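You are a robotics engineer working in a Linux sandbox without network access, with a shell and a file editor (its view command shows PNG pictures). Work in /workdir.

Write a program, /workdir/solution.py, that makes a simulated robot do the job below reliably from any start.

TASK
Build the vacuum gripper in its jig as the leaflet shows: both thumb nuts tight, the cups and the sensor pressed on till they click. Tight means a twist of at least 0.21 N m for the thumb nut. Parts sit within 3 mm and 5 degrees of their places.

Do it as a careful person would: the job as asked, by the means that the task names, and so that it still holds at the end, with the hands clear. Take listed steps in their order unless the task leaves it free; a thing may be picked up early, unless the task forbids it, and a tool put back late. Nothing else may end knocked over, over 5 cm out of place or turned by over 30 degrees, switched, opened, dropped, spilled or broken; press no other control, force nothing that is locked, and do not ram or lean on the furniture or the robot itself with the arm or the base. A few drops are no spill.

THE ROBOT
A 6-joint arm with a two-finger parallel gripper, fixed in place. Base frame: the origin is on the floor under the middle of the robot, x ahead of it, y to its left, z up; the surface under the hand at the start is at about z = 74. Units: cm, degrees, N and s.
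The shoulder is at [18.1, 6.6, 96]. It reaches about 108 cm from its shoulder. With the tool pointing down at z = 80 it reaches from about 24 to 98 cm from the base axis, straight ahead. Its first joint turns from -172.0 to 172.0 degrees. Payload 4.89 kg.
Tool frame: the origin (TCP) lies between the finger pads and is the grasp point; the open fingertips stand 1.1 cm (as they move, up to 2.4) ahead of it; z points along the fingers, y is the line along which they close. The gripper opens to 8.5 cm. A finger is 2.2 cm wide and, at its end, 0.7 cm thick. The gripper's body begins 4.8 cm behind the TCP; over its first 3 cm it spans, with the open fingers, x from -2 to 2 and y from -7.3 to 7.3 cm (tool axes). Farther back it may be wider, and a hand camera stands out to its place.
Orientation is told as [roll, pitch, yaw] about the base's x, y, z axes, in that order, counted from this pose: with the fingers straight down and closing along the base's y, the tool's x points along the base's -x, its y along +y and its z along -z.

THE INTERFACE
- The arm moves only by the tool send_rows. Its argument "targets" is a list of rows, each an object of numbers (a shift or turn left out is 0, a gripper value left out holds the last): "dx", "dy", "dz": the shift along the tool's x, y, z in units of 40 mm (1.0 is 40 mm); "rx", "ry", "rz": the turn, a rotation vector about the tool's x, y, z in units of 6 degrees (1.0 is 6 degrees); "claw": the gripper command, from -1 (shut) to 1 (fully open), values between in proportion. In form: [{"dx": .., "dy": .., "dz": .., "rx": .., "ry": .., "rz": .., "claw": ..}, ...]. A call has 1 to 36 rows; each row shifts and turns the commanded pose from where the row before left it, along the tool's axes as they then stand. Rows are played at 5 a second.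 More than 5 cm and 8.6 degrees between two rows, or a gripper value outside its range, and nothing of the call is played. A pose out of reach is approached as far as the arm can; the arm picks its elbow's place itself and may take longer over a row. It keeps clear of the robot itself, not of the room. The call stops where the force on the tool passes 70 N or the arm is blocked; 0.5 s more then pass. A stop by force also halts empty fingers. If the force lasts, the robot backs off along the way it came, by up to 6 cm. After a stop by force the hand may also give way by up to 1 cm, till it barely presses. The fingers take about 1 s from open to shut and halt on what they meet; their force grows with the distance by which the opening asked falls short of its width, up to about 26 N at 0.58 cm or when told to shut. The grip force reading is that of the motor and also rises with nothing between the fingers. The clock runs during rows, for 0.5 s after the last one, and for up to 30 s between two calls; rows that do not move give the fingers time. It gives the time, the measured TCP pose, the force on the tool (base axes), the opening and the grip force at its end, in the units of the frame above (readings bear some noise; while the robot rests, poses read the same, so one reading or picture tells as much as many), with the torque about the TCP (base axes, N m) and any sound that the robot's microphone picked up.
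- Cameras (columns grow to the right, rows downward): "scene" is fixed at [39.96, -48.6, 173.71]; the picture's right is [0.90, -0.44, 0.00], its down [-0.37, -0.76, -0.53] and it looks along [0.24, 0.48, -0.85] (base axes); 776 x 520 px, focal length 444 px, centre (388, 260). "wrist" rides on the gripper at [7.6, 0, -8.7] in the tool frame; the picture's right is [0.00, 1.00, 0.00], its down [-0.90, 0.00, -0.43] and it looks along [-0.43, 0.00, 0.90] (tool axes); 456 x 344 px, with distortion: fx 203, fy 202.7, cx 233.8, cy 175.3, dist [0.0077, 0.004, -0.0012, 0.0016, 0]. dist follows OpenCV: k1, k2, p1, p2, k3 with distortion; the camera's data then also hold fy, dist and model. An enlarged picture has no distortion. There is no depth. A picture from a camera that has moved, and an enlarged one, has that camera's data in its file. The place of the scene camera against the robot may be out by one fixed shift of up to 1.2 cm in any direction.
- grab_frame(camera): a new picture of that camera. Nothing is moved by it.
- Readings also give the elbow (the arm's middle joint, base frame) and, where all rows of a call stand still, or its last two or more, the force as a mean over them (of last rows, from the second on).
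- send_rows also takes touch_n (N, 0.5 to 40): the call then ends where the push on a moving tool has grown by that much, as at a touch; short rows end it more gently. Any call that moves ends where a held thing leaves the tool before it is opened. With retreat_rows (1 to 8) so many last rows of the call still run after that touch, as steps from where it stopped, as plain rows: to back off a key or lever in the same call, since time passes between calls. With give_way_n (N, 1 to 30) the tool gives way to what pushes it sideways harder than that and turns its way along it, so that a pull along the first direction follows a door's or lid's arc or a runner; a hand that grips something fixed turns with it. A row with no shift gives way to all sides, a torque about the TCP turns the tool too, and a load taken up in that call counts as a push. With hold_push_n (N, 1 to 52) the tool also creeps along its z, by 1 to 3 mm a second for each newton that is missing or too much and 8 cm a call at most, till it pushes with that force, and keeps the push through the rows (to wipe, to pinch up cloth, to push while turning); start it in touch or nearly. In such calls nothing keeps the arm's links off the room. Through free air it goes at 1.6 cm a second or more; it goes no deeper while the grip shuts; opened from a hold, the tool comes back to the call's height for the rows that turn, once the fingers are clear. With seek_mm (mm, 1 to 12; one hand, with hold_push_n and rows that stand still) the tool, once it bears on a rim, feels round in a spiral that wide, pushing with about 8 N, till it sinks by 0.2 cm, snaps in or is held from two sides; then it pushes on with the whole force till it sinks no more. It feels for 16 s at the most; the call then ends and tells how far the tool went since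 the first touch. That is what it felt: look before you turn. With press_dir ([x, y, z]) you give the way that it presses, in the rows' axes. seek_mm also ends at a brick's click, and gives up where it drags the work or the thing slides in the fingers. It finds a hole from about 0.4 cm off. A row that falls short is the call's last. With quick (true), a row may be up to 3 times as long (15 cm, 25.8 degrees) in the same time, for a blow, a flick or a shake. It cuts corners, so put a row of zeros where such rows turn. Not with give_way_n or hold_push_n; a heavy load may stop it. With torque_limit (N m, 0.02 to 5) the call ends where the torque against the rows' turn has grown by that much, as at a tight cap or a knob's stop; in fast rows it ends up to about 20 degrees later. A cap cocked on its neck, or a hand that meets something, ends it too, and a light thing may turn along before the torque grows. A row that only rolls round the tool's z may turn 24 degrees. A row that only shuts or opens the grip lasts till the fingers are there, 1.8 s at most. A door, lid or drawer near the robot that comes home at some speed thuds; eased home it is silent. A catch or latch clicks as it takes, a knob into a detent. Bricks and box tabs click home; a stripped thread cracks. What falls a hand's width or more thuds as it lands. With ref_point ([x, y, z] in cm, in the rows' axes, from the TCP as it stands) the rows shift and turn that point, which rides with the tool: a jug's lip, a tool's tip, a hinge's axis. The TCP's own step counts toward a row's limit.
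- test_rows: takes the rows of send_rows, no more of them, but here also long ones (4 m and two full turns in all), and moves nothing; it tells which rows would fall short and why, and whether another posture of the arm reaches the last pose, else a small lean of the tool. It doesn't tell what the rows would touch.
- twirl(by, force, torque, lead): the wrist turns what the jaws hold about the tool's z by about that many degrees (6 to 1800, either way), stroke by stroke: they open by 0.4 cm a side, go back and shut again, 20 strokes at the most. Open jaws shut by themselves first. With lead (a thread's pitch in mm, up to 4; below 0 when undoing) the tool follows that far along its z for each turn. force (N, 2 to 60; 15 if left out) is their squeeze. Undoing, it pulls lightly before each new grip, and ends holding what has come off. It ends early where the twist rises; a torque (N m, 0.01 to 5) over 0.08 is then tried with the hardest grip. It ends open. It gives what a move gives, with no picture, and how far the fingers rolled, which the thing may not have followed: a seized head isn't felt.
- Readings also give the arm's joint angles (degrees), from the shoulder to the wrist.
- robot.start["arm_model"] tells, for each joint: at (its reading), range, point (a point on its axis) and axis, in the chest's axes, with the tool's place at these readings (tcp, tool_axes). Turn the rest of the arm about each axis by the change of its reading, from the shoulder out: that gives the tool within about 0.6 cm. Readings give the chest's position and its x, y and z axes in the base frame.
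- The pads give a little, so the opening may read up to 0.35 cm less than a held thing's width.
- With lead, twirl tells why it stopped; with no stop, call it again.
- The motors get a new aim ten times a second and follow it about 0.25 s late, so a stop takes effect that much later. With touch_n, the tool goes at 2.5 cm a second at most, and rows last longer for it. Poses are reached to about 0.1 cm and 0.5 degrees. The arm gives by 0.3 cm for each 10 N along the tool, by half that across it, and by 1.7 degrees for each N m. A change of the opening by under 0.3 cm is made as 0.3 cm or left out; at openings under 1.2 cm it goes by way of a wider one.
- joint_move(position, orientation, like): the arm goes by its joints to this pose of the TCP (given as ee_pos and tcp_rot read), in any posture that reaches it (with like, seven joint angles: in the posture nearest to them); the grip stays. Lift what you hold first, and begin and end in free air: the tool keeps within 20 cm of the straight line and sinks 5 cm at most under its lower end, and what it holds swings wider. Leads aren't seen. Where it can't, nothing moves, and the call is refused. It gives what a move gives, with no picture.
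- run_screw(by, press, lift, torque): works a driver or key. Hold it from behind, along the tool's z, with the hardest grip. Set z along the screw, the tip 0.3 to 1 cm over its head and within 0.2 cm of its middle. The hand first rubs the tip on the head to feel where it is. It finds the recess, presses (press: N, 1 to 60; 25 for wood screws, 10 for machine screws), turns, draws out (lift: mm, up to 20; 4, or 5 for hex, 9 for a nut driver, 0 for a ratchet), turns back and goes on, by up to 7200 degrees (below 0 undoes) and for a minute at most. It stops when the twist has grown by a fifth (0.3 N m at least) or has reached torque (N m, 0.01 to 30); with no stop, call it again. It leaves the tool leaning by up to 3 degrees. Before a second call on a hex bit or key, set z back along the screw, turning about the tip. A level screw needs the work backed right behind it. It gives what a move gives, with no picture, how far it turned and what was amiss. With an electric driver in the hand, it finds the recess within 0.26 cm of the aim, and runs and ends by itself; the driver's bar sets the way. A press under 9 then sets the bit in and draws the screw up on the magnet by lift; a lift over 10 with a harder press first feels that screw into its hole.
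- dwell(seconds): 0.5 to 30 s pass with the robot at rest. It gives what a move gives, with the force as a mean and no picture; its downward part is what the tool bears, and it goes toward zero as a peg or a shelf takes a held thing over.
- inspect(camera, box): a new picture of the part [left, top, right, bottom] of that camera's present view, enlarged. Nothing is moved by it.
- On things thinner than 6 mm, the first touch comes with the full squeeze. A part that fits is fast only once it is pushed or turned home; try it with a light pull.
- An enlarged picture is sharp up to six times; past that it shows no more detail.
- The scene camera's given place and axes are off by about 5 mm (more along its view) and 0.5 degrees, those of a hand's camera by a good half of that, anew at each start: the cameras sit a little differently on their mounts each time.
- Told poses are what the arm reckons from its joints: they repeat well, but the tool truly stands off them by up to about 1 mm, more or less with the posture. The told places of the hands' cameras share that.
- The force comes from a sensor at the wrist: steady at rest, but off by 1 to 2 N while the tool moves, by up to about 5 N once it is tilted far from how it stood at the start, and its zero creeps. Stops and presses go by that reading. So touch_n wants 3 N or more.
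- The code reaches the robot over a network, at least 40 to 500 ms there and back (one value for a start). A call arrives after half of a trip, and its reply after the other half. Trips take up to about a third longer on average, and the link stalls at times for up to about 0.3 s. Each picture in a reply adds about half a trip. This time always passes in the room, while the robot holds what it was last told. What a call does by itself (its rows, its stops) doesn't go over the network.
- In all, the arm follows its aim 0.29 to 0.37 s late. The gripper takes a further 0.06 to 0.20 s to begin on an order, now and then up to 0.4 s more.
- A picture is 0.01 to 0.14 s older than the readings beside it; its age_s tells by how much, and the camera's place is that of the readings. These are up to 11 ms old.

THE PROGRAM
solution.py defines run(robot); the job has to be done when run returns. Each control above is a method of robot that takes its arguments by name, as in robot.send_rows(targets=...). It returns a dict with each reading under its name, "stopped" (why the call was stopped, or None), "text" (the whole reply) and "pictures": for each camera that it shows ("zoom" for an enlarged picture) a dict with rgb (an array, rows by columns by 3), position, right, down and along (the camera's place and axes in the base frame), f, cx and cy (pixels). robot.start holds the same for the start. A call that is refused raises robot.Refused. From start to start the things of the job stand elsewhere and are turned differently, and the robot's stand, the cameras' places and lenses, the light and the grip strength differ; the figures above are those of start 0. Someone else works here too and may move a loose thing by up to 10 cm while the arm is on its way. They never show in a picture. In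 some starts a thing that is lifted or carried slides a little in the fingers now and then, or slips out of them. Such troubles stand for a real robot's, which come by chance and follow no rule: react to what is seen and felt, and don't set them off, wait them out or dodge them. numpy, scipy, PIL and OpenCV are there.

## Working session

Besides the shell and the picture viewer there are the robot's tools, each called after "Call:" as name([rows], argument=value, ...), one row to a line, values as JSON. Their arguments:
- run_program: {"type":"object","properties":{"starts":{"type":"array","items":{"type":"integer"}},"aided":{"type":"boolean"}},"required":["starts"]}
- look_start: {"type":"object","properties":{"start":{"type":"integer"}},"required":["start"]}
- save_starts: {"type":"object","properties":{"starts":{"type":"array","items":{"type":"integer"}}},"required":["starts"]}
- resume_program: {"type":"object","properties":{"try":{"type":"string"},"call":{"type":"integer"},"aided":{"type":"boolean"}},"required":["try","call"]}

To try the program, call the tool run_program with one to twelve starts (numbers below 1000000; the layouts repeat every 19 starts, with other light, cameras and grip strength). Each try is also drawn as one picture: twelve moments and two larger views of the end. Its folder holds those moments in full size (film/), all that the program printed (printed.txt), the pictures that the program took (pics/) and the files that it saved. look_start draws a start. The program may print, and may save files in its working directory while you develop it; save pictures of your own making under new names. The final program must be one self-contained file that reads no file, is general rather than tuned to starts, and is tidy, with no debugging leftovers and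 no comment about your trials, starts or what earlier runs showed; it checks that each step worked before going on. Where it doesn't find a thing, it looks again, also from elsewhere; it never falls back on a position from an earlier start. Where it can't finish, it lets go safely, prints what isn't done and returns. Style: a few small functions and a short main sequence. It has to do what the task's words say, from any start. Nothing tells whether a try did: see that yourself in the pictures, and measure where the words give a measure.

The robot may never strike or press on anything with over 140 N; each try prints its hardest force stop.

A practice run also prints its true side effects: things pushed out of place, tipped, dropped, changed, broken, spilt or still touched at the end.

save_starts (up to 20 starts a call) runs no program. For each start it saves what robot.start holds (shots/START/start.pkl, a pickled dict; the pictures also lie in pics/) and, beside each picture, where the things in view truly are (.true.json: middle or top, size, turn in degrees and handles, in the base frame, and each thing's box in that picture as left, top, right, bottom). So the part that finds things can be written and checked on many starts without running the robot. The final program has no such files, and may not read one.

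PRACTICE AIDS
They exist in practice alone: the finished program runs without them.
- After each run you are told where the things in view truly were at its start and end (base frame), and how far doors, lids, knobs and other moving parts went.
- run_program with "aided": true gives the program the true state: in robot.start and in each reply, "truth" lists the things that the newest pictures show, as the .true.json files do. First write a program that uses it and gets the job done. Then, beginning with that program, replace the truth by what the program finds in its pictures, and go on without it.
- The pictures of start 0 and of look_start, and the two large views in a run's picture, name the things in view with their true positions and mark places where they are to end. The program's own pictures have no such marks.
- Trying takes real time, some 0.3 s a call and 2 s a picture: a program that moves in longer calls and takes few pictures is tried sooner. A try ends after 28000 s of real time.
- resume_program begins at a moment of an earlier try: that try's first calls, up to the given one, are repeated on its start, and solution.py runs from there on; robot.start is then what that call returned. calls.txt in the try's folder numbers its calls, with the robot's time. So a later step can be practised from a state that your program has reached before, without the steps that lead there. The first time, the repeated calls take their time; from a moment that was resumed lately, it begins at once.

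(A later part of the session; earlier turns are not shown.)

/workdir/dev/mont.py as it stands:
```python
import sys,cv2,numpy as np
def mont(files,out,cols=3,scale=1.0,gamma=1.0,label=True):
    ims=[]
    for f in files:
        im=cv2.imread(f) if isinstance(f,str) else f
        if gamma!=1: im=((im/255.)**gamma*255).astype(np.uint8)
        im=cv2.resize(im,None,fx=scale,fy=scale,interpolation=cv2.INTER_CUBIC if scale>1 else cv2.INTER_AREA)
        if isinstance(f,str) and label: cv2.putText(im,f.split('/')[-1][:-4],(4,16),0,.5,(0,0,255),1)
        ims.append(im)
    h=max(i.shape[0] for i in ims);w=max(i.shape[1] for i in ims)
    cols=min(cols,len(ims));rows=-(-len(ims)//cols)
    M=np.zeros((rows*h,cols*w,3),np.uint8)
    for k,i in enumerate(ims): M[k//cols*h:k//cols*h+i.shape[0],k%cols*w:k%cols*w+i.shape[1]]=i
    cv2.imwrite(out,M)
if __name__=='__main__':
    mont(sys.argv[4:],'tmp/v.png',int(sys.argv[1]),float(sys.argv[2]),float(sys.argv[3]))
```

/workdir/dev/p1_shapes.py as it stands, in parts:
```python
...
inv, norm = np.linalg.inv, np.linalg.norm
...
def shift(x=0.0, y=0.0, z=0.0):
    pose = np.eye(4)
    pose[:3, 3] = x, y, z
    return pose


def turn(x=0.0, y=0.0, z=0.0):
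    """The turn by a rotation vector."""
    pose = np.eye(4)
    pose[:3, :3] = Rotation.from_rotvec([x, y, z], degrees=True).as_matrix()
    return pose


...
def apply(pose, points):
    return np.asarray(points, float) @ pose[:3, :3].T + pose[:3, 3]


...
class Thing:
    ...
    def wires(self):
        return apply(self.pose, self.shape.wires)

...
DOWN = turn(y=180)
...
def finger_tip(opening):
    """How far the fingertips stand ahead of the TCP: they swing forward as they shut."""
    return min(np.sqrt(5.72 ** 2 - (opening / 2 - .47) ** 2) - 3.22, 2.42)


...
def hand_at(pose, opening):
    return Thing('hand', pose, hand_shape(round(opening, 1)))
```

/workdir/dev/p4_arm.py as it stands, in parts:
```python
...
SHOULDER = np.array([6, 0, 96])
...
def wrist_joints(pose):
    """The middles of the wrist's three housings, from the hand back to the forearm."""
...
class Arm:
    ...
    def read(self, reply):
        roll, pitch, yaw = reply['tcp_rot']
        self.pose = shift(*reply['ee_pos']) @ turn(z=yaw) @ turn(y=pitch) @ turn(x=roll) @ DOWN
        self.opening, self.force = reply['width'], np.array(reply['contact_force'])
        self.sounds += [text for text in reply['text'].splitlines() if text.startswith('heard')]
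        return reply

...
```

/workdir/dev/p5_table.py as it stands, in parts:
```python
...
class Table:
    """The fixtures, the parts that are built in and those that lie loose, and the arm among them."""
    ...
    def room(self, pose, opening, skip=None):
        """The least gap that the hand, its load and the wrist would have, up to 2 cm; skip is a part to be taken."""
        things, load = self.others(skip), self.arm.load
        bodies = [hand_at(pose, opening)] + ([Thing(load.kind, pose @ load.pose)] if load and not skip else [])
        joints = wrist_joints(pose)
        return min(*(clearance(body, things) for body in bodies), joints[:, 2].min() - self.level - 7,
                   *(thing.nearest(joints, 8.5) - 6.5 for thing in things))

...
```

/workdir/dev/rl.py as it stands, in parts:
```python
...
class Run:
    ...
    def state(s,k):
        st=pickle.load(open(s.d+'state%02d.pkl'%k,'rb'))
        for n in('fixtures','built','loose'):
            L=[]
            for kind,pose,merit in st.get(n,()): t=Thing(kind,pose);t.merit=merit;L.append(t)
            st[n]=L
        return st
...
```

Call:
run_program(starts=[85,67,68,69,70,71,72,73,75,74,76,77])

```text
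start 85: the program ran to its end; ended at 1081 s after 459 calls; force stops 0; side effects: none; picture: runs/021_start85/film.png
truly, at the start (base frame, cm): arm flange middle [58.1, 2.6, 78.5], turned -39.0 degrees; flat gasket middle [68.1, 28.0, 75.2], turned -87.0 degrees; vacuum manifold middle [87.7, 34.1, 75.3], turned 145.0 degrees; gripper beam middle [79.0, 8.1, 74.6], turned -59.0 degrees; keeper strip middle [83.8, -28.7, 75.3], turned -91.0 degrees; ejector cartridge middle [61.2, -19.6, 75.6], turned -154.0 degrees; filter cartridge middle [62.4, -27.2, 75.6], turned -23.0 degrees; ejector cartridge middle [59.7, -42.2, 75.6], turned 57.0 degrees; cup stem middle [56.1, -28.3, 76.2], turned -112.0 degrees; cup stem middle [93.2, -38.8, 76.2], turned -111.0 degrees; cup stem middle [56.1, -12.1, 76.2], turned -46.0 degrees; cup stem middle [53.9, -18.7, 76.2], turned 109.0 degrees; thumb nut middle [62.8, 16.8, 74.7], turned 72.0 degrees; thumb nut middle [56.4, 22.8, 74.7], turned 141.0 degrees; suction cup middle [62.5, -10.2, 75.2], turned -44.0 degrees; suction cup middle [70.1, -53.8, 75.2], turned -45.0 degrees
truly, at the end (base frame, cm): arm flange middle [72.0, -8.0, 79.5], turned -90.0 degrees; vacuum manifold middle [72.0, -8.0, 79.0], turned 90.0 degrees; gripper beam middle [72.0, -8.0, 80.9], turned -91.0 degrees; keeper strip middle [72.0, -8.1, 81.8], turned -91.0 degrees; cup stem middle [71.8, -20.0, 82.8], turned -23.0 degrees; cup stem middle [72.2, 3.9, 82.8], turned -22.0 degrees; cup stem middle [71.9, -16.3, 82.8], turned 43.0 degrees; cup stem middle [72.2, 0.1, 82.8], turned -162.0 degrees; thumb nut middle [72.0, -11.4, 82.8], turned 122.0 degrees; thumb nut middle [72.0, -4.6, 82.8], turned -171.0 degrees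; suction cup middle [71.8, -20.0, 85.4], turned 45.0 degrees; suction cup middle [72.2, 0.1, 85.4], turned 44.0 degrees; suction cup middle [71.9, -16.3, 85.4], turned -114.0 degrees; suction cup middle [72.2, 3.9, 85.4], turned -145.0 degrees; part sensor middle [72.0, -8.1, 83.2], turned 115.0 degrees; leaflet middle [99.3, -7.6, 87.3], turned -89.0 degrees
The gripper is built.

start 67: the program ran to its end; ended at 1138 s after 466 calls; force stops 0; side effects: none; picture: runs/021_start67/film.png
truly, at the start (base frame, cm): arm flange middle [62.8, 31.8, 78.5], turned 67.0 degrees; flat gasket middle [73.0, 38.5, 75.2], turned -90.0 degrees; vacuum manifold middle [61.2, 17.5, 75.3], turned 131.0 degrees; gripper beam middle [88.3, 25.3, 74.6], turned -73.0 degrees; keeper strip middle [88.0, -20.7, 75.3], turned -91.0 degrees; ejector cartridge middle [75.8, -22.4, 75.6], turned -165.0 degrees; filter cartridge middle [56.4, -10.2, 75.6], turned -176.0 degrees; ejector cartridge middle [77.8, -15.7, 75.6], turned -142.0 degrees; cup stem middle [69.3, -15.0, 76.2], turned 154.0 degrees; cup stem middle [88.4, 0.9, 76.2], turned 70.0 degrees; cup stem middle [70.3, -7.6, 76.2], turned 36.0 degrees; cup stem middle [74.1, -40.8, 76.2], turned -176.0 degrees; thumb nut middle [86.7, 7.8, 74.7], turned 31.0 degrees; thumb nut middle [70.1, 48.5, 74.7], turned -84.0 degrees; suction cup middle [58.9, 5.8, 75.2], turned 177.0 degrees; suction cup middle [56.5, -20.0, 75.2], turned -142.0 degrees
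truly, at the end (base frame, cm): arm flange middle [77.0, 2.0, 79.5], turned 90.0 degrees; flat gasket middle [77.0, 1.9, 77.6], turned -89.0 degrees; vacuum manifold middle [77.0, 2.0, 79.0], turned 91.0 degrees; gripper beam middle [77.0, 1.9, 80.9], turned -89.0 degrees; keeper strip middle [77.1, 1.9, 81.8], turned -90.0 degrees; cup stem middle [77.1, -6.3, 82.8], turned -116.0 degrees; cup stem middle [77.1, -10.1, 82.8], turned 162.0 degrees; cup stem middle [76.9, 13.9, 82.8], turned 125.0 degrees; cup stem middle [76.9, 10.1, 82.8], turned -86.0 degrees; thumb nut middle [77.0, 5.4, 82.8], turned 73.0 degrees; thumb nut middle [77.0, -1.4, 82.8], turned -28.0 degrees; suction cup middle [77.0, 10.1, 85.4], turned -92.0 degrees; suction cup middle [76.9, 13.9, 85.4], turned -48.0 degrees; suction cup middle [77.1, -10.1, 85.4], turned 91.0 degrees; suction cup middle [77.1, -6.3, 85.4], turned 72.0 degrees; part sensor middle [77.1, 1.9, 83.2], turned -12.0 degrees
Trying again: the cup is not where it was.
The gripper is built.

start 68: the program ran to its end; ended at 1097 s after 452 calls; force stops 0; side effects: none; picture: runs/021_start68/film.png
truly, at the start (base frame, cm): arm flange middle [77.4, 2.8, 78.5], turned -161.0 degrees; flat gasket middle [83.0, 43.5, 75.2], turned -90.0 degrees; vacuum manifold middle [72.1, 24.7, 75.3], turned -156.0 degrees; gripper beam middle [94.4, 34.2, 74.6], turned -70.0 degrees; keeper strip middle [98.0, -13.5, 75.3], turned -90.0 degrees; ejector cartridge middle [73.8, -26.9, 75.6], turned 121.0 degrees; filter cartridge middle [86.7, -33.2, 75.6], turned -50.0 degrees; ejector cartridge middle [65.2, -8.9, 75.6], turned 91.0 degrees; cup stem middle [72.5, -4.0, 76.2], turned 49.0 degrees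; cup stem middle [62.0, -22.6, 76.2], turned -179.0 degrees; cup stem middle [88.2, -8.4, 76.2], turned -166.0 degrees; cup stem middle [71.0, -14.1, 76.2], turned 163.0 degrees; thumb nut middle [66.3, 4.3, 74.7], turned -82.0 degrees; thumb nut middle [70.3, 33.1, 74.7], turned 111.0 degrees; suction cup middle [59.1, -16.4, 75.2], turned 106.0 degrees; suction cup middle [63.7, 10.9, 75.2], turned -149.0 degrees
truly, at the end (base frame, cm): arm flange middle [87.0, 7.0, 79.5], turned -90.0 degrees; flat gasket middle [87.0, 6.9, 77.6], turned -90.0 degrees; vacuum manifold middle [87.0, 6.9, 79.0], turned -90.0 degrees; gripper beam middle [87.0, 7.0, 80.9], turned -90.0 degrees; keeper strip middle [87.0, 7.0, 81.8], turned -90.0 degrees; cup stem middle [87.1, -5.0, 82.8], turned 140.0 degrees; cup stem middle [87.0, 15.2, 82.8], turned -89.0 degrees; cup stem middle [87.0, 19.0, 82.8], turned -166.0 degrees; cup stem middle [87.1, -1.2, 82.8], turned -105.0 degrees; thumb nut middle [87.0, 10.4, 82.8], turned -31.0 degrees; thumb nut middle [87.0, 3.6, 82.8], turned 169.0 degrees; suction cup middle [87.0, 15.2, 85.4], turned -163.0 degrees; suction cup middle [87.1, -1.2, 85.4], turned -59.0 degrees; suction cup middle [87.0, 19.0, 85.4], turned 151.0 degrees; suction cup middle [87.1, -5.0, 85.4], turned 93.0 degrees; part sensor middle [87.0, 7.0, 83.2], turned 19.0 degrees
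The gripper is built.

start 69: the program ran to its end; ended at 1178 s after 461 calls; force stops 0; side effects: none; picture: runs/021_start69/film.png
truly, at the start (base frame, cm): arm flange middle [53.8, 18.5, 78.5], turned -109.0 degrees; flat gasket middle [77.5, 34.0, 75.2], turned -89.0 degrees; vacuum manifold middle [74.8, 47.9, 75.3], turned 17.0 degrees; gripper beam middle [91.6, 13.1, 74.6], turned 86.0 degrees; keeper strip middle [93.5, -28.6, 75.3], turned -87.0 degrees; ejector cartridge middle [72.9, -38.9, 75.6], turned 135.0 degrees; filter cartridge middle [51.7, -23.6, 75.6], turned 100.0 degrees; ejector cartridge middle [80.7, -45.2, 75.6], turned -155.0 degrees; cup stem middle [65.0, 2.6, 76.2], turned -39.0 degrees; cup stem middle [69.8, -16.7, 76.2], turned -86.0 degrees; cup stem middle [63.7, -23.4, 76.2], turned 158.0 degrees; cup stem middle [74.7, -23.9, 76.2], turned 30.0 degrees; thumb nut middle [72.6, -1.5, 74.7], turned -145.0 degrees; thumb nut middle [84.9, 35.7, 74.7], turned -6.0 degrees; suction cup middle [87.0, -19.8, 75.2], turned -95.0 degrees; suction cup middle [80.8, -49.3, 75.2], turned -172.0 degrees
truly, at the end (base frame, cm): arm flange middle [82.0, -3.0, 79.5], turned -90.0 degrees; vacuum manifold middle [82.0, -3.0, 79.0], turned 90.0 degrees; gripper beam middle [82.0, -3.1, 80.9], turned 90.0 degrees; keeper strip middle [82.0, -3.0, 81.8], turned -90.0 degrees; cup stem middle [82.2, -15.1, 82.8], turned 58.0 degrees; cup stem middle [82.0, 5.1, 82.8], turned 5.0 degrees; cup stem middle [82.1, -11.3, 82.8], turned -112.0 degrees; thumb nut middle [82.0, 0.4, 82.8], turned -119.0 degrees; thumb nut middle [82.0, -6.4, 82.8], turned 48.0 degrees; suction cup middle [82.0, 5.1, 85.4],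 turned -96.0 degrees; suction cup middle [82.1, -11.3, 85.4], turned -80.0 degrees; suction cup middle [82.0, 8.9, 85.4], turned 156.0 degrees; suction cup middle [82.2, -15.1, 85.4], turned -173.0 degrees; part sensor middle [82.0, -3.0, 83.2], turned -105.0 degrees; leaflet middle [108.6, 5.9, 87.3], turned -87.0 degrees
Trying again: the ejector slipped.
The gripper is built.

start 70: the program ran to its end; ended at 1078 s after 440 calls; force stops 0; side effects: none; picture: runs/021_start70/film.png
truly, at the start (base frame, cm): arm flange middle [66.0, 5.2, 78.5], turned -86.0 degrees; flat gasket middle [77.7, 38.2, 75.2], turned -91.0 degrees; vacuum manifold middle [83.0, 25.1, 75.3], turned -102.0 degrees; gripper beam middle [92.0, 23.8, 74.6], turned -86.0 degrees; keeper strip middle [92.2, -19.8, 75.3], turned -87.0 degrees; ejector cartridge middle [77.9, -39.2, 75.6], turned -91.0 degrees; filter cartridge middle [86.5, -40.8, 75.6], turned 179.0 degrees; ejector cartridge middle [58.3, -9.0, 75.6], turned -74.0 degrees; cup stem middle [60.1, -4.4, 76.2], turned 96.0 degrees; cup stem middle [84.1, -13.5, 76.2], turned 83.0 degrees; cup stem middle [72.0, -14.7, 76.2], turned 150.0 degrees; cup stem middle [68.5, -10.5, 76.2], turned 19.0 degrees; thumb nut middle [69.7, 17.6, 74.7], turned -25.0 degrees; thumb nut middle [66.7, 27.4, 74.7], turned -14.0 degrees; suction cup middle [55.7, -38.7, 75.2], turned -73.0 degrees; suction cup middle [60.1, 2.6, 75.2], turned 74.0 degrees
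truly, at the end (base frame, cm): arm flange middle [82.0, 2.0, 79.5], turned -90.0 degrees; flat gasket middle [82.0, 2.0, 77.6], turned -90.0 degrees; vacuum manifold middle [82.0, 1.9, 79.0], turned -90.0 degrees; gripper beam middle [82.0, 2.0, 80.9], turned -89.0 degrees; keeper strip middle [82.0, 2.0, 81.8], turned -89.0 degrees; cup stem middle [82.2, -10.1, 82.8], turned -174.0 degrees; cup stem middle [81.9, 14.0, 82.8], turned 68.0 degrees; cup stem middle [82.1, -6.3, 82.8], turned -120.0 degrees; cup stem middle [82.0, 10.1, 82.8], turned 110.0 degrees; thumb nut middle [82.0, -1.4, 82.8], turned 32.0 degrees; thumb nut middle [82.0, 5.4, 82.8], turned 27.0 degrees; suction cup middle [82.1, -6.3, 85.4], turned 18.0 degrees; suction cup middle [82.2, -10.1, 85.4], turned 165.0 degrees; suction cup middle [81.9, 14.0, 85.4], turned 49.0 degrees; suction cup middle [82.0, 10.1, 85.4], turned -61.0 degrees; part sensor middle [82.0, 2.0, 83.2], turned 7.0 degrees
The gripper is built.

start 71: the program ran to its end; ended at 1031 s after 464 calls; force stops 0; side effects: none; picture: runs/021_start71/film.png
truly, at the start (base frame, cm): arm flange middle [59.8, 1.9, 78.5], turned 111.0 degrees; flat gasket middle [68.3, 44.1, 75.2], turned -85.0 degrees; vacuum manifold middle [55.2, 13.8, 75.3], turned 21.0 degrees; gripper beam middle [88.5, 42.5, 74.6], turned -82.0 degrees; keeper strip middle [83.0, -13.5, 75.3], turned -90.0 degrees; ejector cartridge middle [88.7, -22.4, 75.6], turned -52.0 degrees; filter cartridge middle [86.7, -27.5, 75.6], turned -6.0 degrees; ejector cartridge middle [65.1, -9.9, 75.6], turned -179.0 degrees; cup stem middle [64.4, 17.6, 76.2], turned 14.0 degrees; cup stem middle [77.8, -25.1, 76.2], turned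 135.0 degrees; cup stem middle [41.3, -13.3, 76.2], turned 41.0 degrees; cup stem middle [92.5, -23.2, 76.2], turned 122.0 degrees; thumb nut middle [57.7, 49.2, 74.7], turned -77.0 degrees; thumb nut middle [73.0, 56.2, 74.7], turned -47.0 degrees; suction cup middle [83.3, 12.0, 75.2], turned 108.0 degrees; suction cup middle [58.9, -26.5, 75.2], turned 155.0 degrees
truly, at the end (base frame, cm): arm flange middle [72.0, 7.0, 79.5], turned 90.0 degrees; flat gasket middle [72.0, 6.9, 77.6], turned -90.0 degrees; vacuum manifold middle [72.1, 6.9, 79.0], turned 90.0 degrees; gripper beam middle [72.1, 6.9, 80.9], turned -90.0 degrees; keeper strip middle [72.0, 6.9, 81.8], turned -90.0 degrees; cup stem middle [72.1, 15.1, 82.8], turned 103.0 degrees; cup stem middle [72.0, 18.9, 82.8], turned -117.0 degrees; cup stem middle [72.0, -5.1, 82.8], turned 131.0 degrees; cup stem middle [72.0, -1.3, 82.8], turned 76.0 degrees; thumb nut middle [72.0, 3.6, 82.8], turned -10.0 degrees; thumb nut middle [72.0, 10.4, 82.8], turned 8.0 degrees; suction cup middle [72.1, 15.1, 85.4], turned -163.0 degrees; suction cup middle [72.0, -1.3, 85.4], turned -116.0 degrees; suction cup middle [72.0, 18.9, 85.4], turned -171.0 degrees; suction cup middle [72.0, -5.1, 85.4], turned -106.0 degrees; part sensor middle [72.0, 6.9, 83.2], turned 137.0 degrees
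Trying again: the keeper slipped.
The gripper is built.

start 72: the program ran to its end; ended at 1253 s after 574 calls; force stops 0; side effects: none; picture: runs/021_start72/film.png
truly, at the start (base frame, cm): arm flange middle [60.7, 30.4, 78.5], turned -109.0 degrees; flat gasket middle [73.3, 34.1, 75.2], turned -97.0 degrees; vacuum manifold middle [64.0, 18.0, 75.3], turned 170.0 degrees; gripper beam middle [87.3, 19.1, 74.6], turned -84.0 degrees; keeper strip middle [89.4, -22.2, 75.3], turned -93.0 degrees; ejector cartridge middle [86.7, -45.0, 75.6], turned 115.0 degrees; filter cartridge middle [69.8, -20.0, 75.6], turned 57.0 degrees; ejector cartridge middle [85.6, -3.1, 75.6], turned 159.0 degrees; cup stem middle [66.3, -1.5, 76.2], turned -43.0 degrees; cup stem middle [65.1, -18.7, 76.2], turned -21.0 degrees; cup stem middle [74.7, -44.5, 76.2], turned 156.0 degrees; cup stem middle [68.5, -6.4, 76.2], turned -174.0 degrees; thumb nut middle [64.9, 4.5, 74.7], turned 148.0 degrees; thumb nut middle [97.4, 28.7, 74.7], turned 88.0 degrees; suction cup middle [67.5, -31.4, 75.2], turned 55.0 degrees; suction cup middle [51.7, -21.9, 75.2], turned -64.0 degrees
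truly, at the end (base frame, cm): arm flange middle [77.0, -3.0, 79.5], turned -90.0 degrees; flat gasket middle [77.0, -3.0, 77.6], turned -90.0 degrees; vacuum manifold middle [77.1, -3.0, 79.0], turned 90.0 degrees; gripper beam middle [77.0, -3.0, 80.9], turned -90.0 degrees; keeper strip middle [77.0, -3.0, 81.8], turned -90.0 degrees; cup stem middle [77.0, 9.0, 82.8], turned 47.0 degrees; cup stem middle [77.1, -15.0, 82.8], turned 70.0 degrees; cup stem middle [77.1, -11.2, 82.8], turned -126.0 degrees; cup stem middle [77.0, 5.2, 82.8], turned 111.0 degrees; thumb nut middle [77.0, -6.4, 82.8], turned -146.0 degrees; thumb nut middle [77.0, 0.4, 82.8], turned 143.0 degrees; suction cup middle [77.0, 9.0, 85.4], turned -125.0 degrees; suction cup middle [77.1, -15.0, 85.4], turned 26.0 degrees; suction cup middle [77.0, 5.2, 85.4], turned -47.0 degrees; suction cup middle [77.1, -11.2, 85.4], turned 59.0 degrees; part sensor middle [77.0, -3.0, 83.2], turned -138.0 degrees
Trying again: the flange slipped.
Trying again: the beam slipped.
Trying again: the beam slipped.
Trying again: the cup has slid in the fingers.
Trying again: the sensor slipped.
The gripper is built.

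start 73: the program ran to its end; ended at 1074 s after 479 calls; force stops 0; side effects: none; picture: runs/021_start73/film.png
truly, at the start (base frame, cm): arm flange middle [48.9, 15.6, 78.5], turned -65.0 degrees; flat gasket middle [68.0, 38.5, 75.2], turned -90.0 degrees; vacuum manifold middle [86.0, 46.3, 75.3], turned -19.0 degrees; gripper beam middle [83.6, 17.4, 74.6], turned -90.0 degrees; keeper strip middle [83.0, -18.5, 75.3], turned -90.0 degrees; ejector cartridge middle [62.7, -25.0, 75.6], turned -22.0 degrees; filter cartridge middle [53.5, -7.4, 75.6], turned -83.0 degrees; ejector cartridge middle [78.6, -13.3, 75.6], turned -173.0 degrees; cup stem middle [61.1, -12.0, 76.2], turned -63.0 degrees; cup stem middle [84.8, -0.3, 76.2], turned 124.0 degrees; cup stem middle [61.3, -16.9, 76.2], turned 56.0 degrees; cup stem middle [52.1, -32.9, 76.2], turned 129.0 degrees; thumb nut middle [74.5, 29.0, 74.7], turned 167.0 degrees; thumb nut middle [64.3, 50.9, 74.7], turned -27.0 degrees; suction cup middle [60.7, 4.2, 75.2], turned -116.0 degrees; suction cup middle [50.3, -2.9, 75.2], turned 27.0 degrees
truly, at the end (base frame, cm): arm flange middle [72.0, 2.0, 79.5], turned -90.0 degrees; flat gasket middle [72.0, 2.0, 77.6], turned -90.0 degrees; vacuum manifold middle [72.0, 1.9, 79.0], turned -90.0 degrees; gripper beam middle [72.1, 2.0, 80.9], turned -90.0 degrees; keeper strip middle [72.0, 2.0, 81.8], turned -90.0 degrees; cup stem middle [72.1, -10.0, 82.8], turned -145.0 degrees; cup stem middle [72.0, 10.1, 82.8], turned 11.0 degrees; cup stem middle [72.1, -6.2, 82.8], turned -142.0 degrees; thumb nut middle [72.0, 5.4, 82.8], turned -143.0 degrees; thumb nut middle [72.0, -1.4, 82.8], turned 35.0 degrees; suction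 cup middle [72.0, 10.1, 85.4], turned -26.0 degrees; suction cup middle [72.1, -6.2, 85.4], turned 118.0 degrees; suction cup middle [72.1, 13.9, 85.4], turned 143.0 degrees; suction cup middle [72.1, -10.0, 85.4], turned 30.0 degrees; part sensor middle [72.0, 2.0, 83.2], turned -37.0 degrees; leaflet middle [99.9, 2.2, 87.3], turned -85.0 degrees
Trying again: the beam is not where it was.
Trying again: the stem slipped.
The gripper is built.

start 75: the program ran to its end; ended at 1015 s after 459 calls; force stops 0; side effects: none; picture: runs/021_start75/film.png
truly, at the start (base frame, cm): arm flange middle [70.8, 55.0, 78.5], turned -163.0 degrees; flat gasket middle [73.3, 42.8, 75.2], turned -86.0 degrees; vacuum manifold middle [52.5, 20.3, 75.3], turned 93.0 degrees; gripper beam middle [83.0, 38.8, 74.6], turned 96.0 degrees; keeper strip middle [86.6, -19.5, 75.3], turned -95.0 degrees; ejector cartridge middle [94.7, -21.9, 75.6], turned -91.0 degrees; filter cartridge middle [68.1, -31.5, 75.6], turned -16.0 degrees; ejector cartridge middle [83.8, -37.6, 75.6], turned 52.0 degrees; cup stem middle [60.7, 23.0, 76.2], turned -75.0 degrees; cup stem middle [91.1, 4.9, 76.2], turned -147.0 degrees; cup stem middle [67.9, -6.6, 76.2], turned -32.0 degrees; cup stem middle [57.2, -6.4, 76.2], turned 97.0 degrees; thumb nut middle [101.7, 32.9, 74.7], turned -119.0 degrees; thumb nut middle [65.8, 25.4, 74.7], turned -29.0 degrees; suction cup middle [69.0, -13.7, 75.2], turned -177.0 degrees; suction cup middle [64.1, 7.9, 75.2], turned -140.0 degrees
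truly, at the end (base frame, cm): arm flange middle [77.0, 7.0, 79.5], turned -90.0 degrees; flat gasket middle [77.0, 6.9, 77.6], turned -89.0 degrees; vacuum manifold middle [77.0, 7.0, 79.0], turned 91.0 degrees; gripper beam middle [77.0, 7.0, 80.9], turned 91.0 degrees; keeper strip middle [77.0, 7.0, 81.8], turned -90.0 degrees; cup stem middle [77.1, -5.0, 82.8], turned 15.0 degrees; cup stem middle [77.1, -1.2, 82.8], turned -56.0 degrees; cup stem middle [76.9, 15.2, 82.8], turned 59.0 degrees; cup stem middle [76.9, 19.0, 82.8], turned -172.0 degrees; thumb nut middle [103.0, 32.7, 74.7], turned -73.0 degrees; thumb nut middle [77.0, 3.6, 82.8], turned 35.0 degrees; suction cup middle [69.0, -13.7, 75.2], turned -177.0 degrees; suction cup middle [64.1, 7.9, 75.2], turned -140.0 degrees; suction cup middle [57.2, -22.2, 75.2], turned 132.0 degrees; suction cup middle [75.7, -10.6, 75.2], turned 92.0 degrees; part sensor middle [85.1, -2.6, 75.6], turned 152.0 degrees
Trying again: the fingers missed the nut.
Trying again: there is no room to take the nut.
Trying again: there is no room to take the nut.
Trying again: there is no room to take the nut.
Trying again: there is no room to take the nut.
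Trying again: there is no room to take the nut.
Trying again: there is no room to take the nut.
Trying again: there is no room to take the nut.
Trying again: there is no room to take the nut.
Trying again: there is no room to take the nut.
Trying again: there is no room to take the nut.
Trying again: there is no room to take the nut.
Trying again: there is no room to take the nut.
Trying again: there is no room to take the nut.
Stopped: the nut could not be built in. Not built in: nut, cup, cup, cup, cup, sensor

start 74: the program ran to its end; ended at 1172 s after 473 calls; force stops 0; side effects: none; picture: runs/021_start74/film.png
truly, at the start (base frame, cm): arm flange middle [53.8, 26.4, 78.5], turned -25.0 degrees; flat gasket middle [73.0, 43.5, 75.2], turned -90.0 degrees; vacuum manifold middle [76.6, 30.8, 75.3], turned -99.0 degrees; gripper beam middle [87.3, 33.5, 74.6], turned -86.0 degrees; keeper strip middle [88.2, -15.1, 75.3], turned -89.0 degrees; ejector cartridge middle [92.8, -14.2, 75.6], turned 84.0 degrees; filter cartridge middle [76.7, -39.6, 75.6], turned -158.0 degrees; ejector cartridge middle [83.5, -22.3, 75.6], turned -141.0 degrees; cup stem middle [54.9, -29.3, 76.2], turned 135.0 degrees; cup stem middle [68.7, -10.9, 76.2], turned -81.0 degrees; cup stem middle [64.8, 1.5, 76.2], turned -116.0 degrees; cup stem middle [64.5, -3.3, 76.2], turned -117.0 degrees; thumb nut middle [65.2, 11.5, 74.7], turned -50.0 degrees; thumb nut middle [102.0, 29.2, 74.7], turned -110.0 degrees; suction cup middle [52.8, -20.5, 75.2], turned 112.0 degrees; suction cup middle [69.2, 6.3, 75.2], turned -99.0 degrees
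truly, at the end (base frame, cm): arm flange middle [77.0, 7.0, 79.5], turned -90.0 degrees; flat gasket middle [77.1, 6.9, 77.6], turned -91.0 degrees; vacuum manifold middle [77.1, 7.0, 79.0], turned -90.0 degrees; gripper beam middle [77.0, 7.0, 80.9], turned -90.0 degrees; keeper strip middle [77.1, 7.0, 81.8], turned -90.0 degrees; cup stem middle [77.0, -1.2, 82.8], turned -135.0 degrees; cup stem middle [77.1, -5.0, 82.8], turned 10.0 degrees; cup stem middle [76.9, 19.0, 82.8], turned -26.0 degrees; cup stem middle [77.0, 15.2, 82.8], turned -162.0 degrees; thumb nut middle [77.0, 3.6, 82.8], turned 17.0 degrees; thumb nut middle [77.0, 10.4, 82.8], turned -60.0 degrees; suction cup middle [77.0, -1.2, 85.4], turned -158.0 degrees; suction cup middle [77.1, -5.0, 85.4], turned -9.0 degrees; suction cup middle [77.0, 15.2, 85.4], turned -70.0 degrees; suction cup middle [76.9, 19.0, 85.4], turned 101.0 degrees; part sensor middle [77.1, 7.0, 83.2], turned -105.0 degrees
Trying again: the beam is not where it was.
The gripper is built.

start 76: the program ran to its end; ended at 1121 s after 492 calls; force stops 0; side effects: none; picture: runs/021_start76/film.png
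truly, at the start (base frame, cm): arm flange middle [83.0, 53.0, 78.5], turned -57.0 degrees; flat gasket middle [67.8, 38.2, 75.2], turned -91.0 degrees; vacuum manifold middle [50.3, 39.9, 75.3], turned 9.0 degrees; gripper beam middle [82.1, 23.8, 74.6], turned -76.0 degrees; keeper strip middle [86.1, -20.0, 75.0], turned -96.0 degrees; ejector cartridge middle [55.8, -23.6, 75.6], turned -86.0 degrees; filter cartridge middle [78.6, -30.4, 75.6], turned 50.0 degrees; ejector cartridge middle [71.3, -43.2, 75.6], turned -24.0 degrees; cup stem middle [58.5, -17.7, 76.2], turned 134.0 degrees; cup stem middle [49.9, -3.9, 76.2], turned 125.0 degrees; cup stem middle [58.9, -2.5, 76.2], turned 120.0 degrees; cup stem middle [64.5, -16.4, 76.2], turned 166.0 degrees; thumb nut middle [61.1, 29.5, 74.7], turned 34.0 degrees; thumb nut middle [94.9, 30.2, 74.7], turned -153.0 degrees; suction cup middle [57.4, 6.9, 75.2], turned -80.0 degrees; suction cup middle [54.6, -9.7, 75.2], turned 81.0 degrees
truly, at the end (base frame, cm): arm flange middle [72.0, 2.0, 79.5], turned -90.0 degrees; flat gasket middle [72.0, 2.0, 77.6], turned -90.0 degrees; vacuum manifold middle [72.1, 1.9, 79.0], turned 90.0 degrees; gripper beam middle [72.0, 2.0, 80.9], turned -90.0 degrees; keeper strip middle [72.0, 2.0, 81.8], turned -90.0 degrees; cup stem middle [72.0, 10.2, 82.8], turned -149.0 degrees; cup stem middle [72.0, 14.0, 82.8], turned 91.0 degrees; thumb nut middle [72.0, -1.4, 82.8], turned 86.0 degrees; thumb nut middle [72.0, 5.4, 82.8], turned -110.0 degrees; suction cup middle [72.0, 10.2, 85.4], turned 10.0 degrees; suction cup middle [72.0, -10.0, 85.4], turned 170.0 degrees; suction cup middle [72.0, 14.0, 85.4], turned -72.0 degrees; suction cup middle [72.0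, -6.2, 85.4], turned -168.0 degrees; part sensor middle [72.0, 2.0, 83.2], turned -165.0 degrees; leaflet middle [101.3, 2.9, 87.3], turned -90.0 degrees
Trying again: the fingers missed the keeper.
The gripper is built.

start 77: the program ran to its end; ended at 1159 s after 468 calls; force stops 0; side effects: none; picture: runs/021_start77/film.png
truly, at the start (base frame, cm): arm flange middle [49.3, -2.0, 78.5], turned 131.0 degrees; flat gasket middle [67.9, 37.9, 75.2], turned -89.0 degrees; vacuum manifold middle [64.3, 24.1, 75.3], turned -4.0 degrees; gripper beam middle [82.2, 21.3, 74.6], turned -93.0 degrees; keeper strip middle [83.0, -18.5, 75.3], turned -90.0 degrees; ejector cartridge middle [41.6, -10.1, 75.6], turned -5.0 degrees; filter cartridge middle [78.5, -17.1, 75.6], turned 96.0 degrees; ejector cartridge middle [68.3, -27.5, 75.9], turned -40.0 degrees; cup stem middle [54.0, -12.5, 76.2], turned 124.0 degrees; cup stem middle [75.9, -46.3, 76.2], turned -77.0 degrees; cup stem middle [60.7, 9.9, 76.2], turned -168.0 degrees; cup stem middle [56.1, -16.6, 76.2], turned -116.0 degrees; thumb nut middle [74.3, 28.5, 74.7], turned 155.0 degrees; thumb nut middle [73.4, 47.2, 74.7], turned -3.0 degrees; suction cup middle [51.0, -25.6, 75.2], turned 112.0 degrees; suction cup middle [63.3, -27.4, 75.2], turned -103.0 degrees
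truly, at the end (base frame, cm): arm flange middle [72.0, 2.0, 79.5], turned 90.0 degrees; vacuum manifold middle [72.0, 2.0, 79.0], turned 90.0 degrees; gripper beam middle [72.0, 2.0, 80.9], turned -90.0 degrees; keeper strip middle [72.1, 2.0, 81.8], turned -90.0 degrees; cup stem middle [72.1, 10.1, 82.8], turned 169.0 degrees; thumb nut middle [72.0, -1.4, 82.8], turned -145.0 degrees; thumb nut middle [72.0, 5.4, 82.8], turned 46.0 degrees; suction cup middle [72.0, -10.0, 85.4], turned -158.0 degrees; suction cup middle [72.0, -6.3, 85.4], turned -13.0 degrees; suction cup middle [72.1, 10.1, 85.4], turned 17.0 degrees; suction cup middle [72.0, 13.9, 85.4], turned 46.0 degrees; part sensor middle [72.1, 2.0, 83.2], turned 14.0 degrees; leaflet middle [97.1, 11.5, 87.3], turned -87.0 degrees
Trying again: the stem slipped.
The gripper is built.
```

```bash
cd /workdir; cp solution.py bak/clean_v3d.py; n=$(grep -n '> do  nut@3.4' runs/021_start75/log.txt | cut -d: -f1); sed -n "$n,+48p" runs/021_start75/log.txt | cut -c1-190; echo; n=$(grep -n '> do  nut@3.4' runs/021_start74/log.txt | cut -d: -f1); sed -n "$n,+22p" runs/021_start74/log.txt | cut -c1-190
```

```text
> do  nut@3.4 t695 r1146
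 < plan_grasp G(100.50 33.38 76.97|7.2 -33.1 -33.7) o4.1 False s-1.52
 > examine  nut(101.75 32.90 74.03|0.0 -0.0 -0.0) m1.96 -31.52 t695 r1147
  . 320 (96.06 29.57 85.59|28.9 -22.2 -37.2) F[ 0.6  0.4 -0.7] w3.88 t700.1 
  update d155 + nut(101.71 32.95 74.03|-0.0 -0.0 0.0) m2.02 - 
 < examine nut(101.71 32.95 74.03|-0.0 -0.0 0.0) m2.02 
 < plan_grasp G(100.45 33.42 76.97|7.2 -33.1 -33.7) o4.1 False s-1.48
 > take  nut(101.71 32.95 74.03|-0.0 -0.0 0.0) m2.02  t700 r1151
  < plan_grasp G(100.45 33.42 76.97|7.2 -33.1 -33.7) o4.1 False s-1.48
  . 322 (98.75 33.94 79.70|7.5 -32.8 -33.9) F[ 0.2 -0.6 -0.1] w4.20 t705.0 
  fit measure nut 0.88 d [-0.03  0.   -0.01] [-0. -0. -0.] (101.68 32.95 74.03|-0.0 -0.0 -0.0) d156
  < plan_grasp G(100.42 33.42 76.97|7.2 -33.1 -33.7) o4.1 False s-1.48
  . 324 (98.82 33.99 79.57|7.4 -33.2 -33.8) F[-0.9 -0.4 -0.3] w4.20 t707.7 
  . 325 (100.38 33.49 77.03|6.8 -33.1 -33.0) F[-0.1 -0.2  0.7] w4.20 t709.7 
  . 326 (100.30 33.48 77.58|6.8 -33.5 -33.7) F[-1.  -0.2  1.6] w0.00 t711.6 ['stopped in row 1: the held thing left the tool']
  . 327 (100.30 33.48 77.48|6.8 -33.5 -33.7) F[ 0.9 -0.3 -0.3] w4.08 t713.2 
 !! take Setback('the fingers missed the nut')
 > recover  t713 r1163
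  . 328 (100.30 33.48 77.48|6.8 -33.5 -33.7) F[ 0.7 -0.2  0. ] w5.28 t714.3 
  . 329 (100.32 33.47 82.51|6.9 -33.5 -33.7) F[ 0.5 -0.2  0. ] w5.28 t716.1 
  . 330 (99.85 33.34 89.98|6.8 -33.4 -33.6) F[ 0.5  0.3 -0.5] w5.28 t718.1 
  . 331 (95.86 30.97 94.55|7.2 -19.0 -1.1) F[-0.4 -0.4 -1.5] w8.48 t720.3 
  update d157 + nut(103.13 32.68 74.03|-0.0 0.0 0.0) m1.95 - 
 > finish_in_place  nut@3.4 t720 r1168
  > seen_at_seat  nut@3.4 t720 r1168
   . 333 (76.82 10.02 91.07|-0.0 0.1 89.9) F[-0.9  0.6 -1.3] w8.48 t724.2 
   fit sight_stack stack 0.70 d [ 0.02 -0.13 -0.  ] [ 0.   0.  -0.3] (76.99 6.94 74.03|-0.0 -0.0 90.5) d158
   fit seen_at_seat nut 0.30 d [ 0.02  0.   -0.07] [-0.  0. -0.] (76.97 10.34 82.06|0.0 0.0 90.5) d159
   < shows_paint 0.00
   . 335 (77.00 10.82 91.14|0.0 -0.2 -90.2) F[ 0.8 -0.2 -0.2] w8.48 t730.8 
   fit sight_stack stack 0.78 d [ 0.    0.04 -0.  ] [-0. -0. -0.] (76.99 6.98 74.03|-0.0 -0.0 90.5) d160
   fit seen_at_seat nut 0.30 d [ 0.01 -0.01 -0.03] [-0.  0. -0.] (76.97 10.37 82.11|0.0 0.0 90.5) d161
   < shows_paint 0.00
   < shows_paint 0.00
 < finish_in_place False
 > examine  nut(103.13 32.68 74.03|-0.0 0.0 0.0) m1.95 0 t731 r1178
  . 337 (96.73 30.03 85.55|15.0 -37.3 -4.9) F[ 1.3 -0.1 -0.6] w8.48 t737.7 
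  update d162 + nut(103.00 32.69 74.03|0.0 -0.0 0.0) m1.91 - 
 < examine nut(103.00 32.69 74.03|0.0 -0.0 0.0) m1.91 
 > make_room  nut(103.00 32.69 74.03|0.0 -0.0 0.0) m1.91 t738 r1183
 !! make_room Setback('there is no room to take the nut')
 > recover  t738 r1183
  . 339 (96.75 30.00 90.61|15.1 -37.3 -5.1) F[1.1 1.  0.1] w8.48 t740.9 
  . 340 (96.75 30.00 91.56|15.1 -37.3 -5.1) F[ 0.8  0.3 -0.8] w8.48 t741.9 
  . 341 (93.61 28.14 94.74|5.0 -15.1 -0.5) F[ 1.   0.  -0.5] w8.48 t743.4 
  update d163 + nut(103.06 32.67 74.03|-0.0 0.0 -0.0) m1.92 - 
 > finish_in_place  nut@3.4 t743 r1188
  > seen_at_seat  nut@3.4 t743 r1188
   . 343 (76.90 9.96 91.03|-0.1 -0.0 90.0) F[ 0.8  0.9 -0.3] w8.48 t747.3 

> do  nut@3.4 t761 r1143
 < plan_grasp G(100.86 29.05 76.74|0.0 -28.0 -0.0) o4.1 False s-0.27
 > examine  nut(102.00 29.05 73.98|0.0 -0.0 -0.0) m1.98 0.00 t761 r1143
  . 326 (99.70 27.68 87.17|5.8 -19.3 -1.0) F[ 1.8 -1.  -0.8] w4.17 t766.5 
  update d150 + nut(101.94 29.15 73.98|-0.0 0.0 -0.0) m2.00 - 
 < examine nut(101.94 29.15 73.98|-0.0 0.0 -0.0) m2.00 
 < plan_grasp G(100.81 29.15 76.74|-0.0 -28.0 0.0) o4.1 False s-0.27
 > take  nut(101.94 29.15 73.98|-0.0 0.0 -0.0) m2.00  t766 r1147
  < plan_grasp G(100.81 29.15 76.74|-0.0 -28.0 0.0) o4.1 False s-0.27
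  . 328 (99.28 29.18 79.65|0.2 -27.8 -0.4) F[ 2.9 -1.2  0.3] w4.17 t769.2 
  fit measure nut 0.72 d [ 0.03 -0.01  0.02] [-0. -0.  0.] (101.98 29.14 74.00|-0.0 -0.0 0.0) d151
  fit fit_propped nut 0.80 d [-0.1  -0.    0.08] [ 0.3 -0.1  0. ] (101.88 29.14 74.09|0.3 -0.1 0.0) d152
  fit fit_propped nut 0.80 d [-0.  0.  0.] [ 0.  0. -0.] (101.88 29.14 74.09|0.4 -0.1 0.0) d153
  < plan_grasp G(100.84 29.14 76.74|-0.0 -28.0 0.0) o4.1 False s-0.27
  . 330 (99.38 29.11 79.50|-0.0 -28.3 0.1) F[ 2.4 -0.1 -0.7] w4.17 t772.3 
  . 331 (100.79 29.13 76.76|0.2 -27.7 0.1) F[ 2.6 -0.1 -0.9] w4.17 t774.5 
  . 332 (100.79 29.14 76.78|0.2 -27.8 0.1) F[ 2.7 -0.1 -0.7] w2.59 t776.2 
  fit sight_load nut 0.73 d [-0.05 -0.05  0.04] [-0.4 -0.3  0.2] (102.05 29.11 73.99|0.6 -0.3 -0.0) d154
  . 334 (100.84 29.10 78.79|0.2 -27.7 0.1) F[ 2.8  0.1 -1.6] w2.59 t778.1 
 < take False
 > put_down  t778 r1158
   < plan_grasp G(64.03 30.96 76.70|0.0 -0.0 -0.0) o4.1 True s1.20
  < plan_rest (62.79 31.02 76.78|-179.5 27.5 -179.6)
```

```bash
cd /workdir; grep "^ *corr" runs/021_start75/log.txt; grep -o 'leaflet middle[^;]*' -h runs/0*_start{18,75}/*.txt 2>/dev/null | head -3; ls shots | head -30 | tr '\n' ' '; R=runs/021_start75; python3 dev/mont.py 2 .9 1 $R/d155* $R/d156* $R/d157* $R/d162*
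```

```text
corr (0.00 0.10 0.11|-0.2 0.1 0.1) jig (77.01 7.01 74.03|-0.0 -0.0 90.2) leaflet (95.21 7.14 74.01|0.0 -61.0 0.1)
0 1 10 11 12 13 14 15 16 17 18 2 3 4 5 6 7 8 9 
```

View /workdir/tmp/v.png

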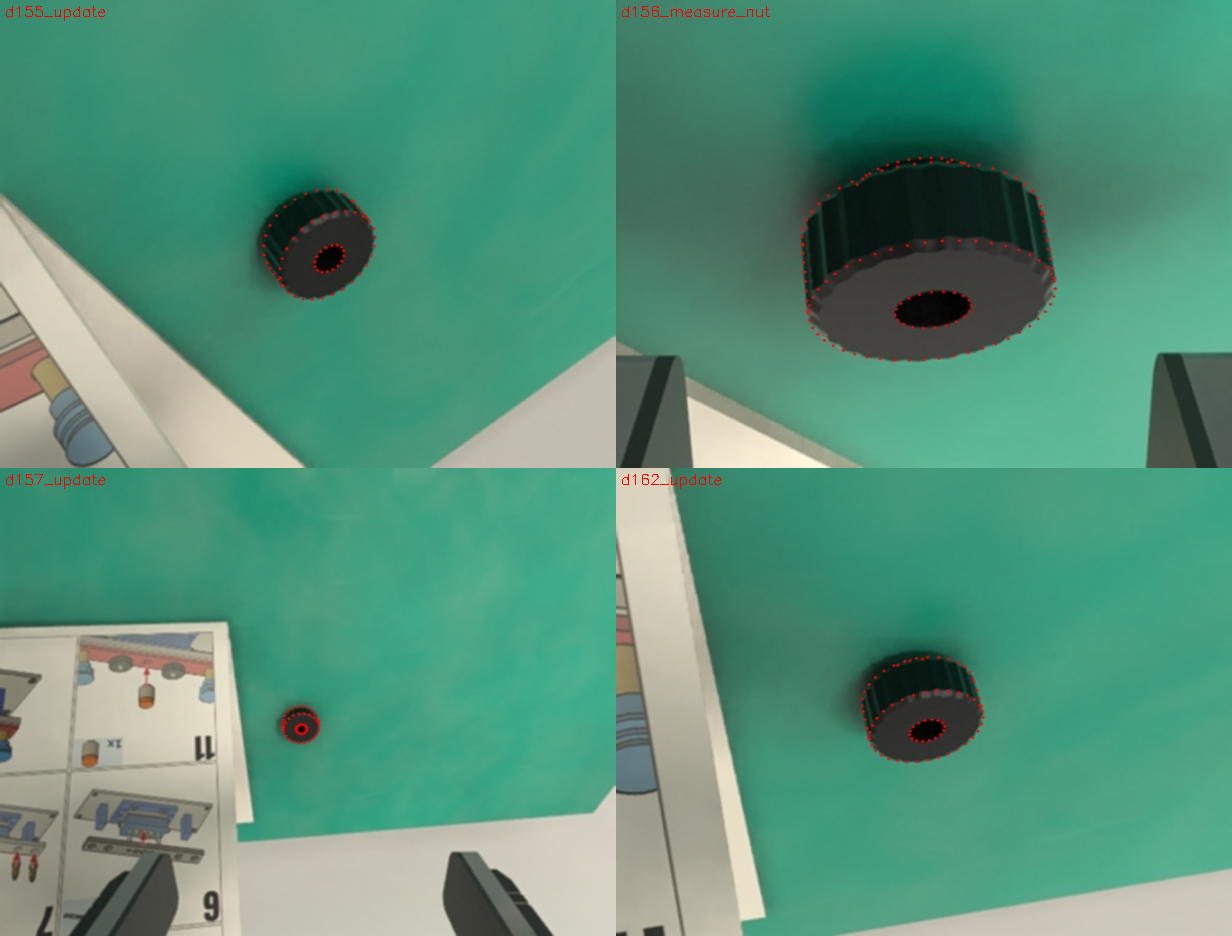

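```bash
cd /workdir; cat > tmp/t_nut.py <<'E'
exec(open('dev/rl.py').read())
class A: load=None;opening=4
def table(name,k):
    r=Run(name);st=r.state(k);a=A();a.mount=r.mount;t=Table(a);t.level=st['level'];t.fixtures=st['fixtures'];t.jig=t.fixtures[0];t.loose=st['loose'];t.done=st['done'];t.stack=st['stack'];return t
if __name__=='__main__':
  t=table('021_start75',13);nut=[p for p in t.loose if p.kind=='nut'][0]
  for xy in ((101.7,32.95),(103,32.7)):
    nut.pose=shift(*xy,t.level)
    print(xy)
    for pitch in (-28,-35,-45,-52,-60):
      s=''
      for yaw in range(-45,31,5):
        rot=turn(z=yaw)@turn(y=pitch)@DOWN;point=apply(nut.pose,[0,0,.3]);point=point+rot[:3,0]*.7*np.sign(rot[2,0])
        pose=shift(*point)@rot@shift(z=-finger_tip(2.8));lift=max(0,t.level+.1-hand_at(pose,2.8).wires[:,2].min());pose=shift(z=lift)@pose
        s+=' %3d:%4.1f/%4.1f'%(yaw,min(t.room(pose@shift(z=-b),4.1,nut) for b in (0,3.2)),norm(wrist_joints(pose)[-1]-SHOULDER)) if yaw%10==0 else ''
      print(pitch,'%.2f'%lift,s)
E
python3 tmp/t_nut.py
```

```text
(101.7, 32.95)
-28 0.00  -40: 0.9/85.1 -30: 0.3/83.5 -20:-0.4/82.2 -10:-0.9/81.1   0:-1.5/80.2  10:-1.6/79.7  20:-1.7/79.5  30:-1.7/79.7
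-35 0.03  -40: 1.1/84.2 -30: 0.7/82.3 -20: 0.1/80.7 -10:-0.5/79.3   0:-1.1/78.3  10:-1.6/77.7  20:-1.8/77.4  30:-1.6/77.6
-45 0.08  -40: 1.4/83.5 -30: 0.7/81.3 -20:-1.1/79.3 -10:-3.1/77.7   0:-4.0/76.4  10:-4.3/75.6  20:-3.6/75.3  30:-3.4/75.4
-52 0.31  -40: 1.6/83.4 -30: 1.1/81.1 -20:-1.8/79.0 -10:-4.6/77.1   0:-5.6/75.7  10:-5.8/74.7  20:-4.9/74.4  30:-4.7/74.5
-60 2.27  -40: 1.5/83.6 -30:-0.6/81.2 -20:-1.5/78.9 -10:-4.5/76.8   0:-6.7/75.2  10:-6.8/74.1  20:-6.7/73.7  30:-6.6/73.9
(103, 32.7)
-28 0.00  -40: 0.2/86.2 -30:-0.4/84.6 -20:-0.9/83.3 -10:-1.3/82.2   0:-1.7/81.4  10:-1.7/80.9  20:-1.7/80.7  30:-1.6/80.8
-35 0.03  -40: 0.7/85.3 -30:-0.0/83.4 -20:-0.7/81.8 -10:-1.2/80.5   0:-1.7/79.5  10:-1.6/78.8  20:-1.6/78.6  30:-1.9/78.8
-45 0.08  -40: 1.2/84.5 -30: 0.5/82.3 -20:-1.1/80.4 -10:-2.1/78.8   0:-3.0/77.5  10:-3.3/76.7  20:-2.6/76.4  30:-2.4/76.6
-52 0.31  -40: 1.6/84.4 -30: 1.0/82.1 -20:-1.5/80.0 -10:-4.2/78.2   0:-5.6/76.8  10:-5.7/75.9  20:-4.9/75.5  30:-5.4/75.7
-60 2.27  -40: 1.3/84.6 -30:-0.7/82.2 -20:-1.5/79.9 -10:-4.6/77.9   0:-6.1/76.3  10:-6.4/75.2  20:-6.2/74.8  30:-6.3/75.1
```

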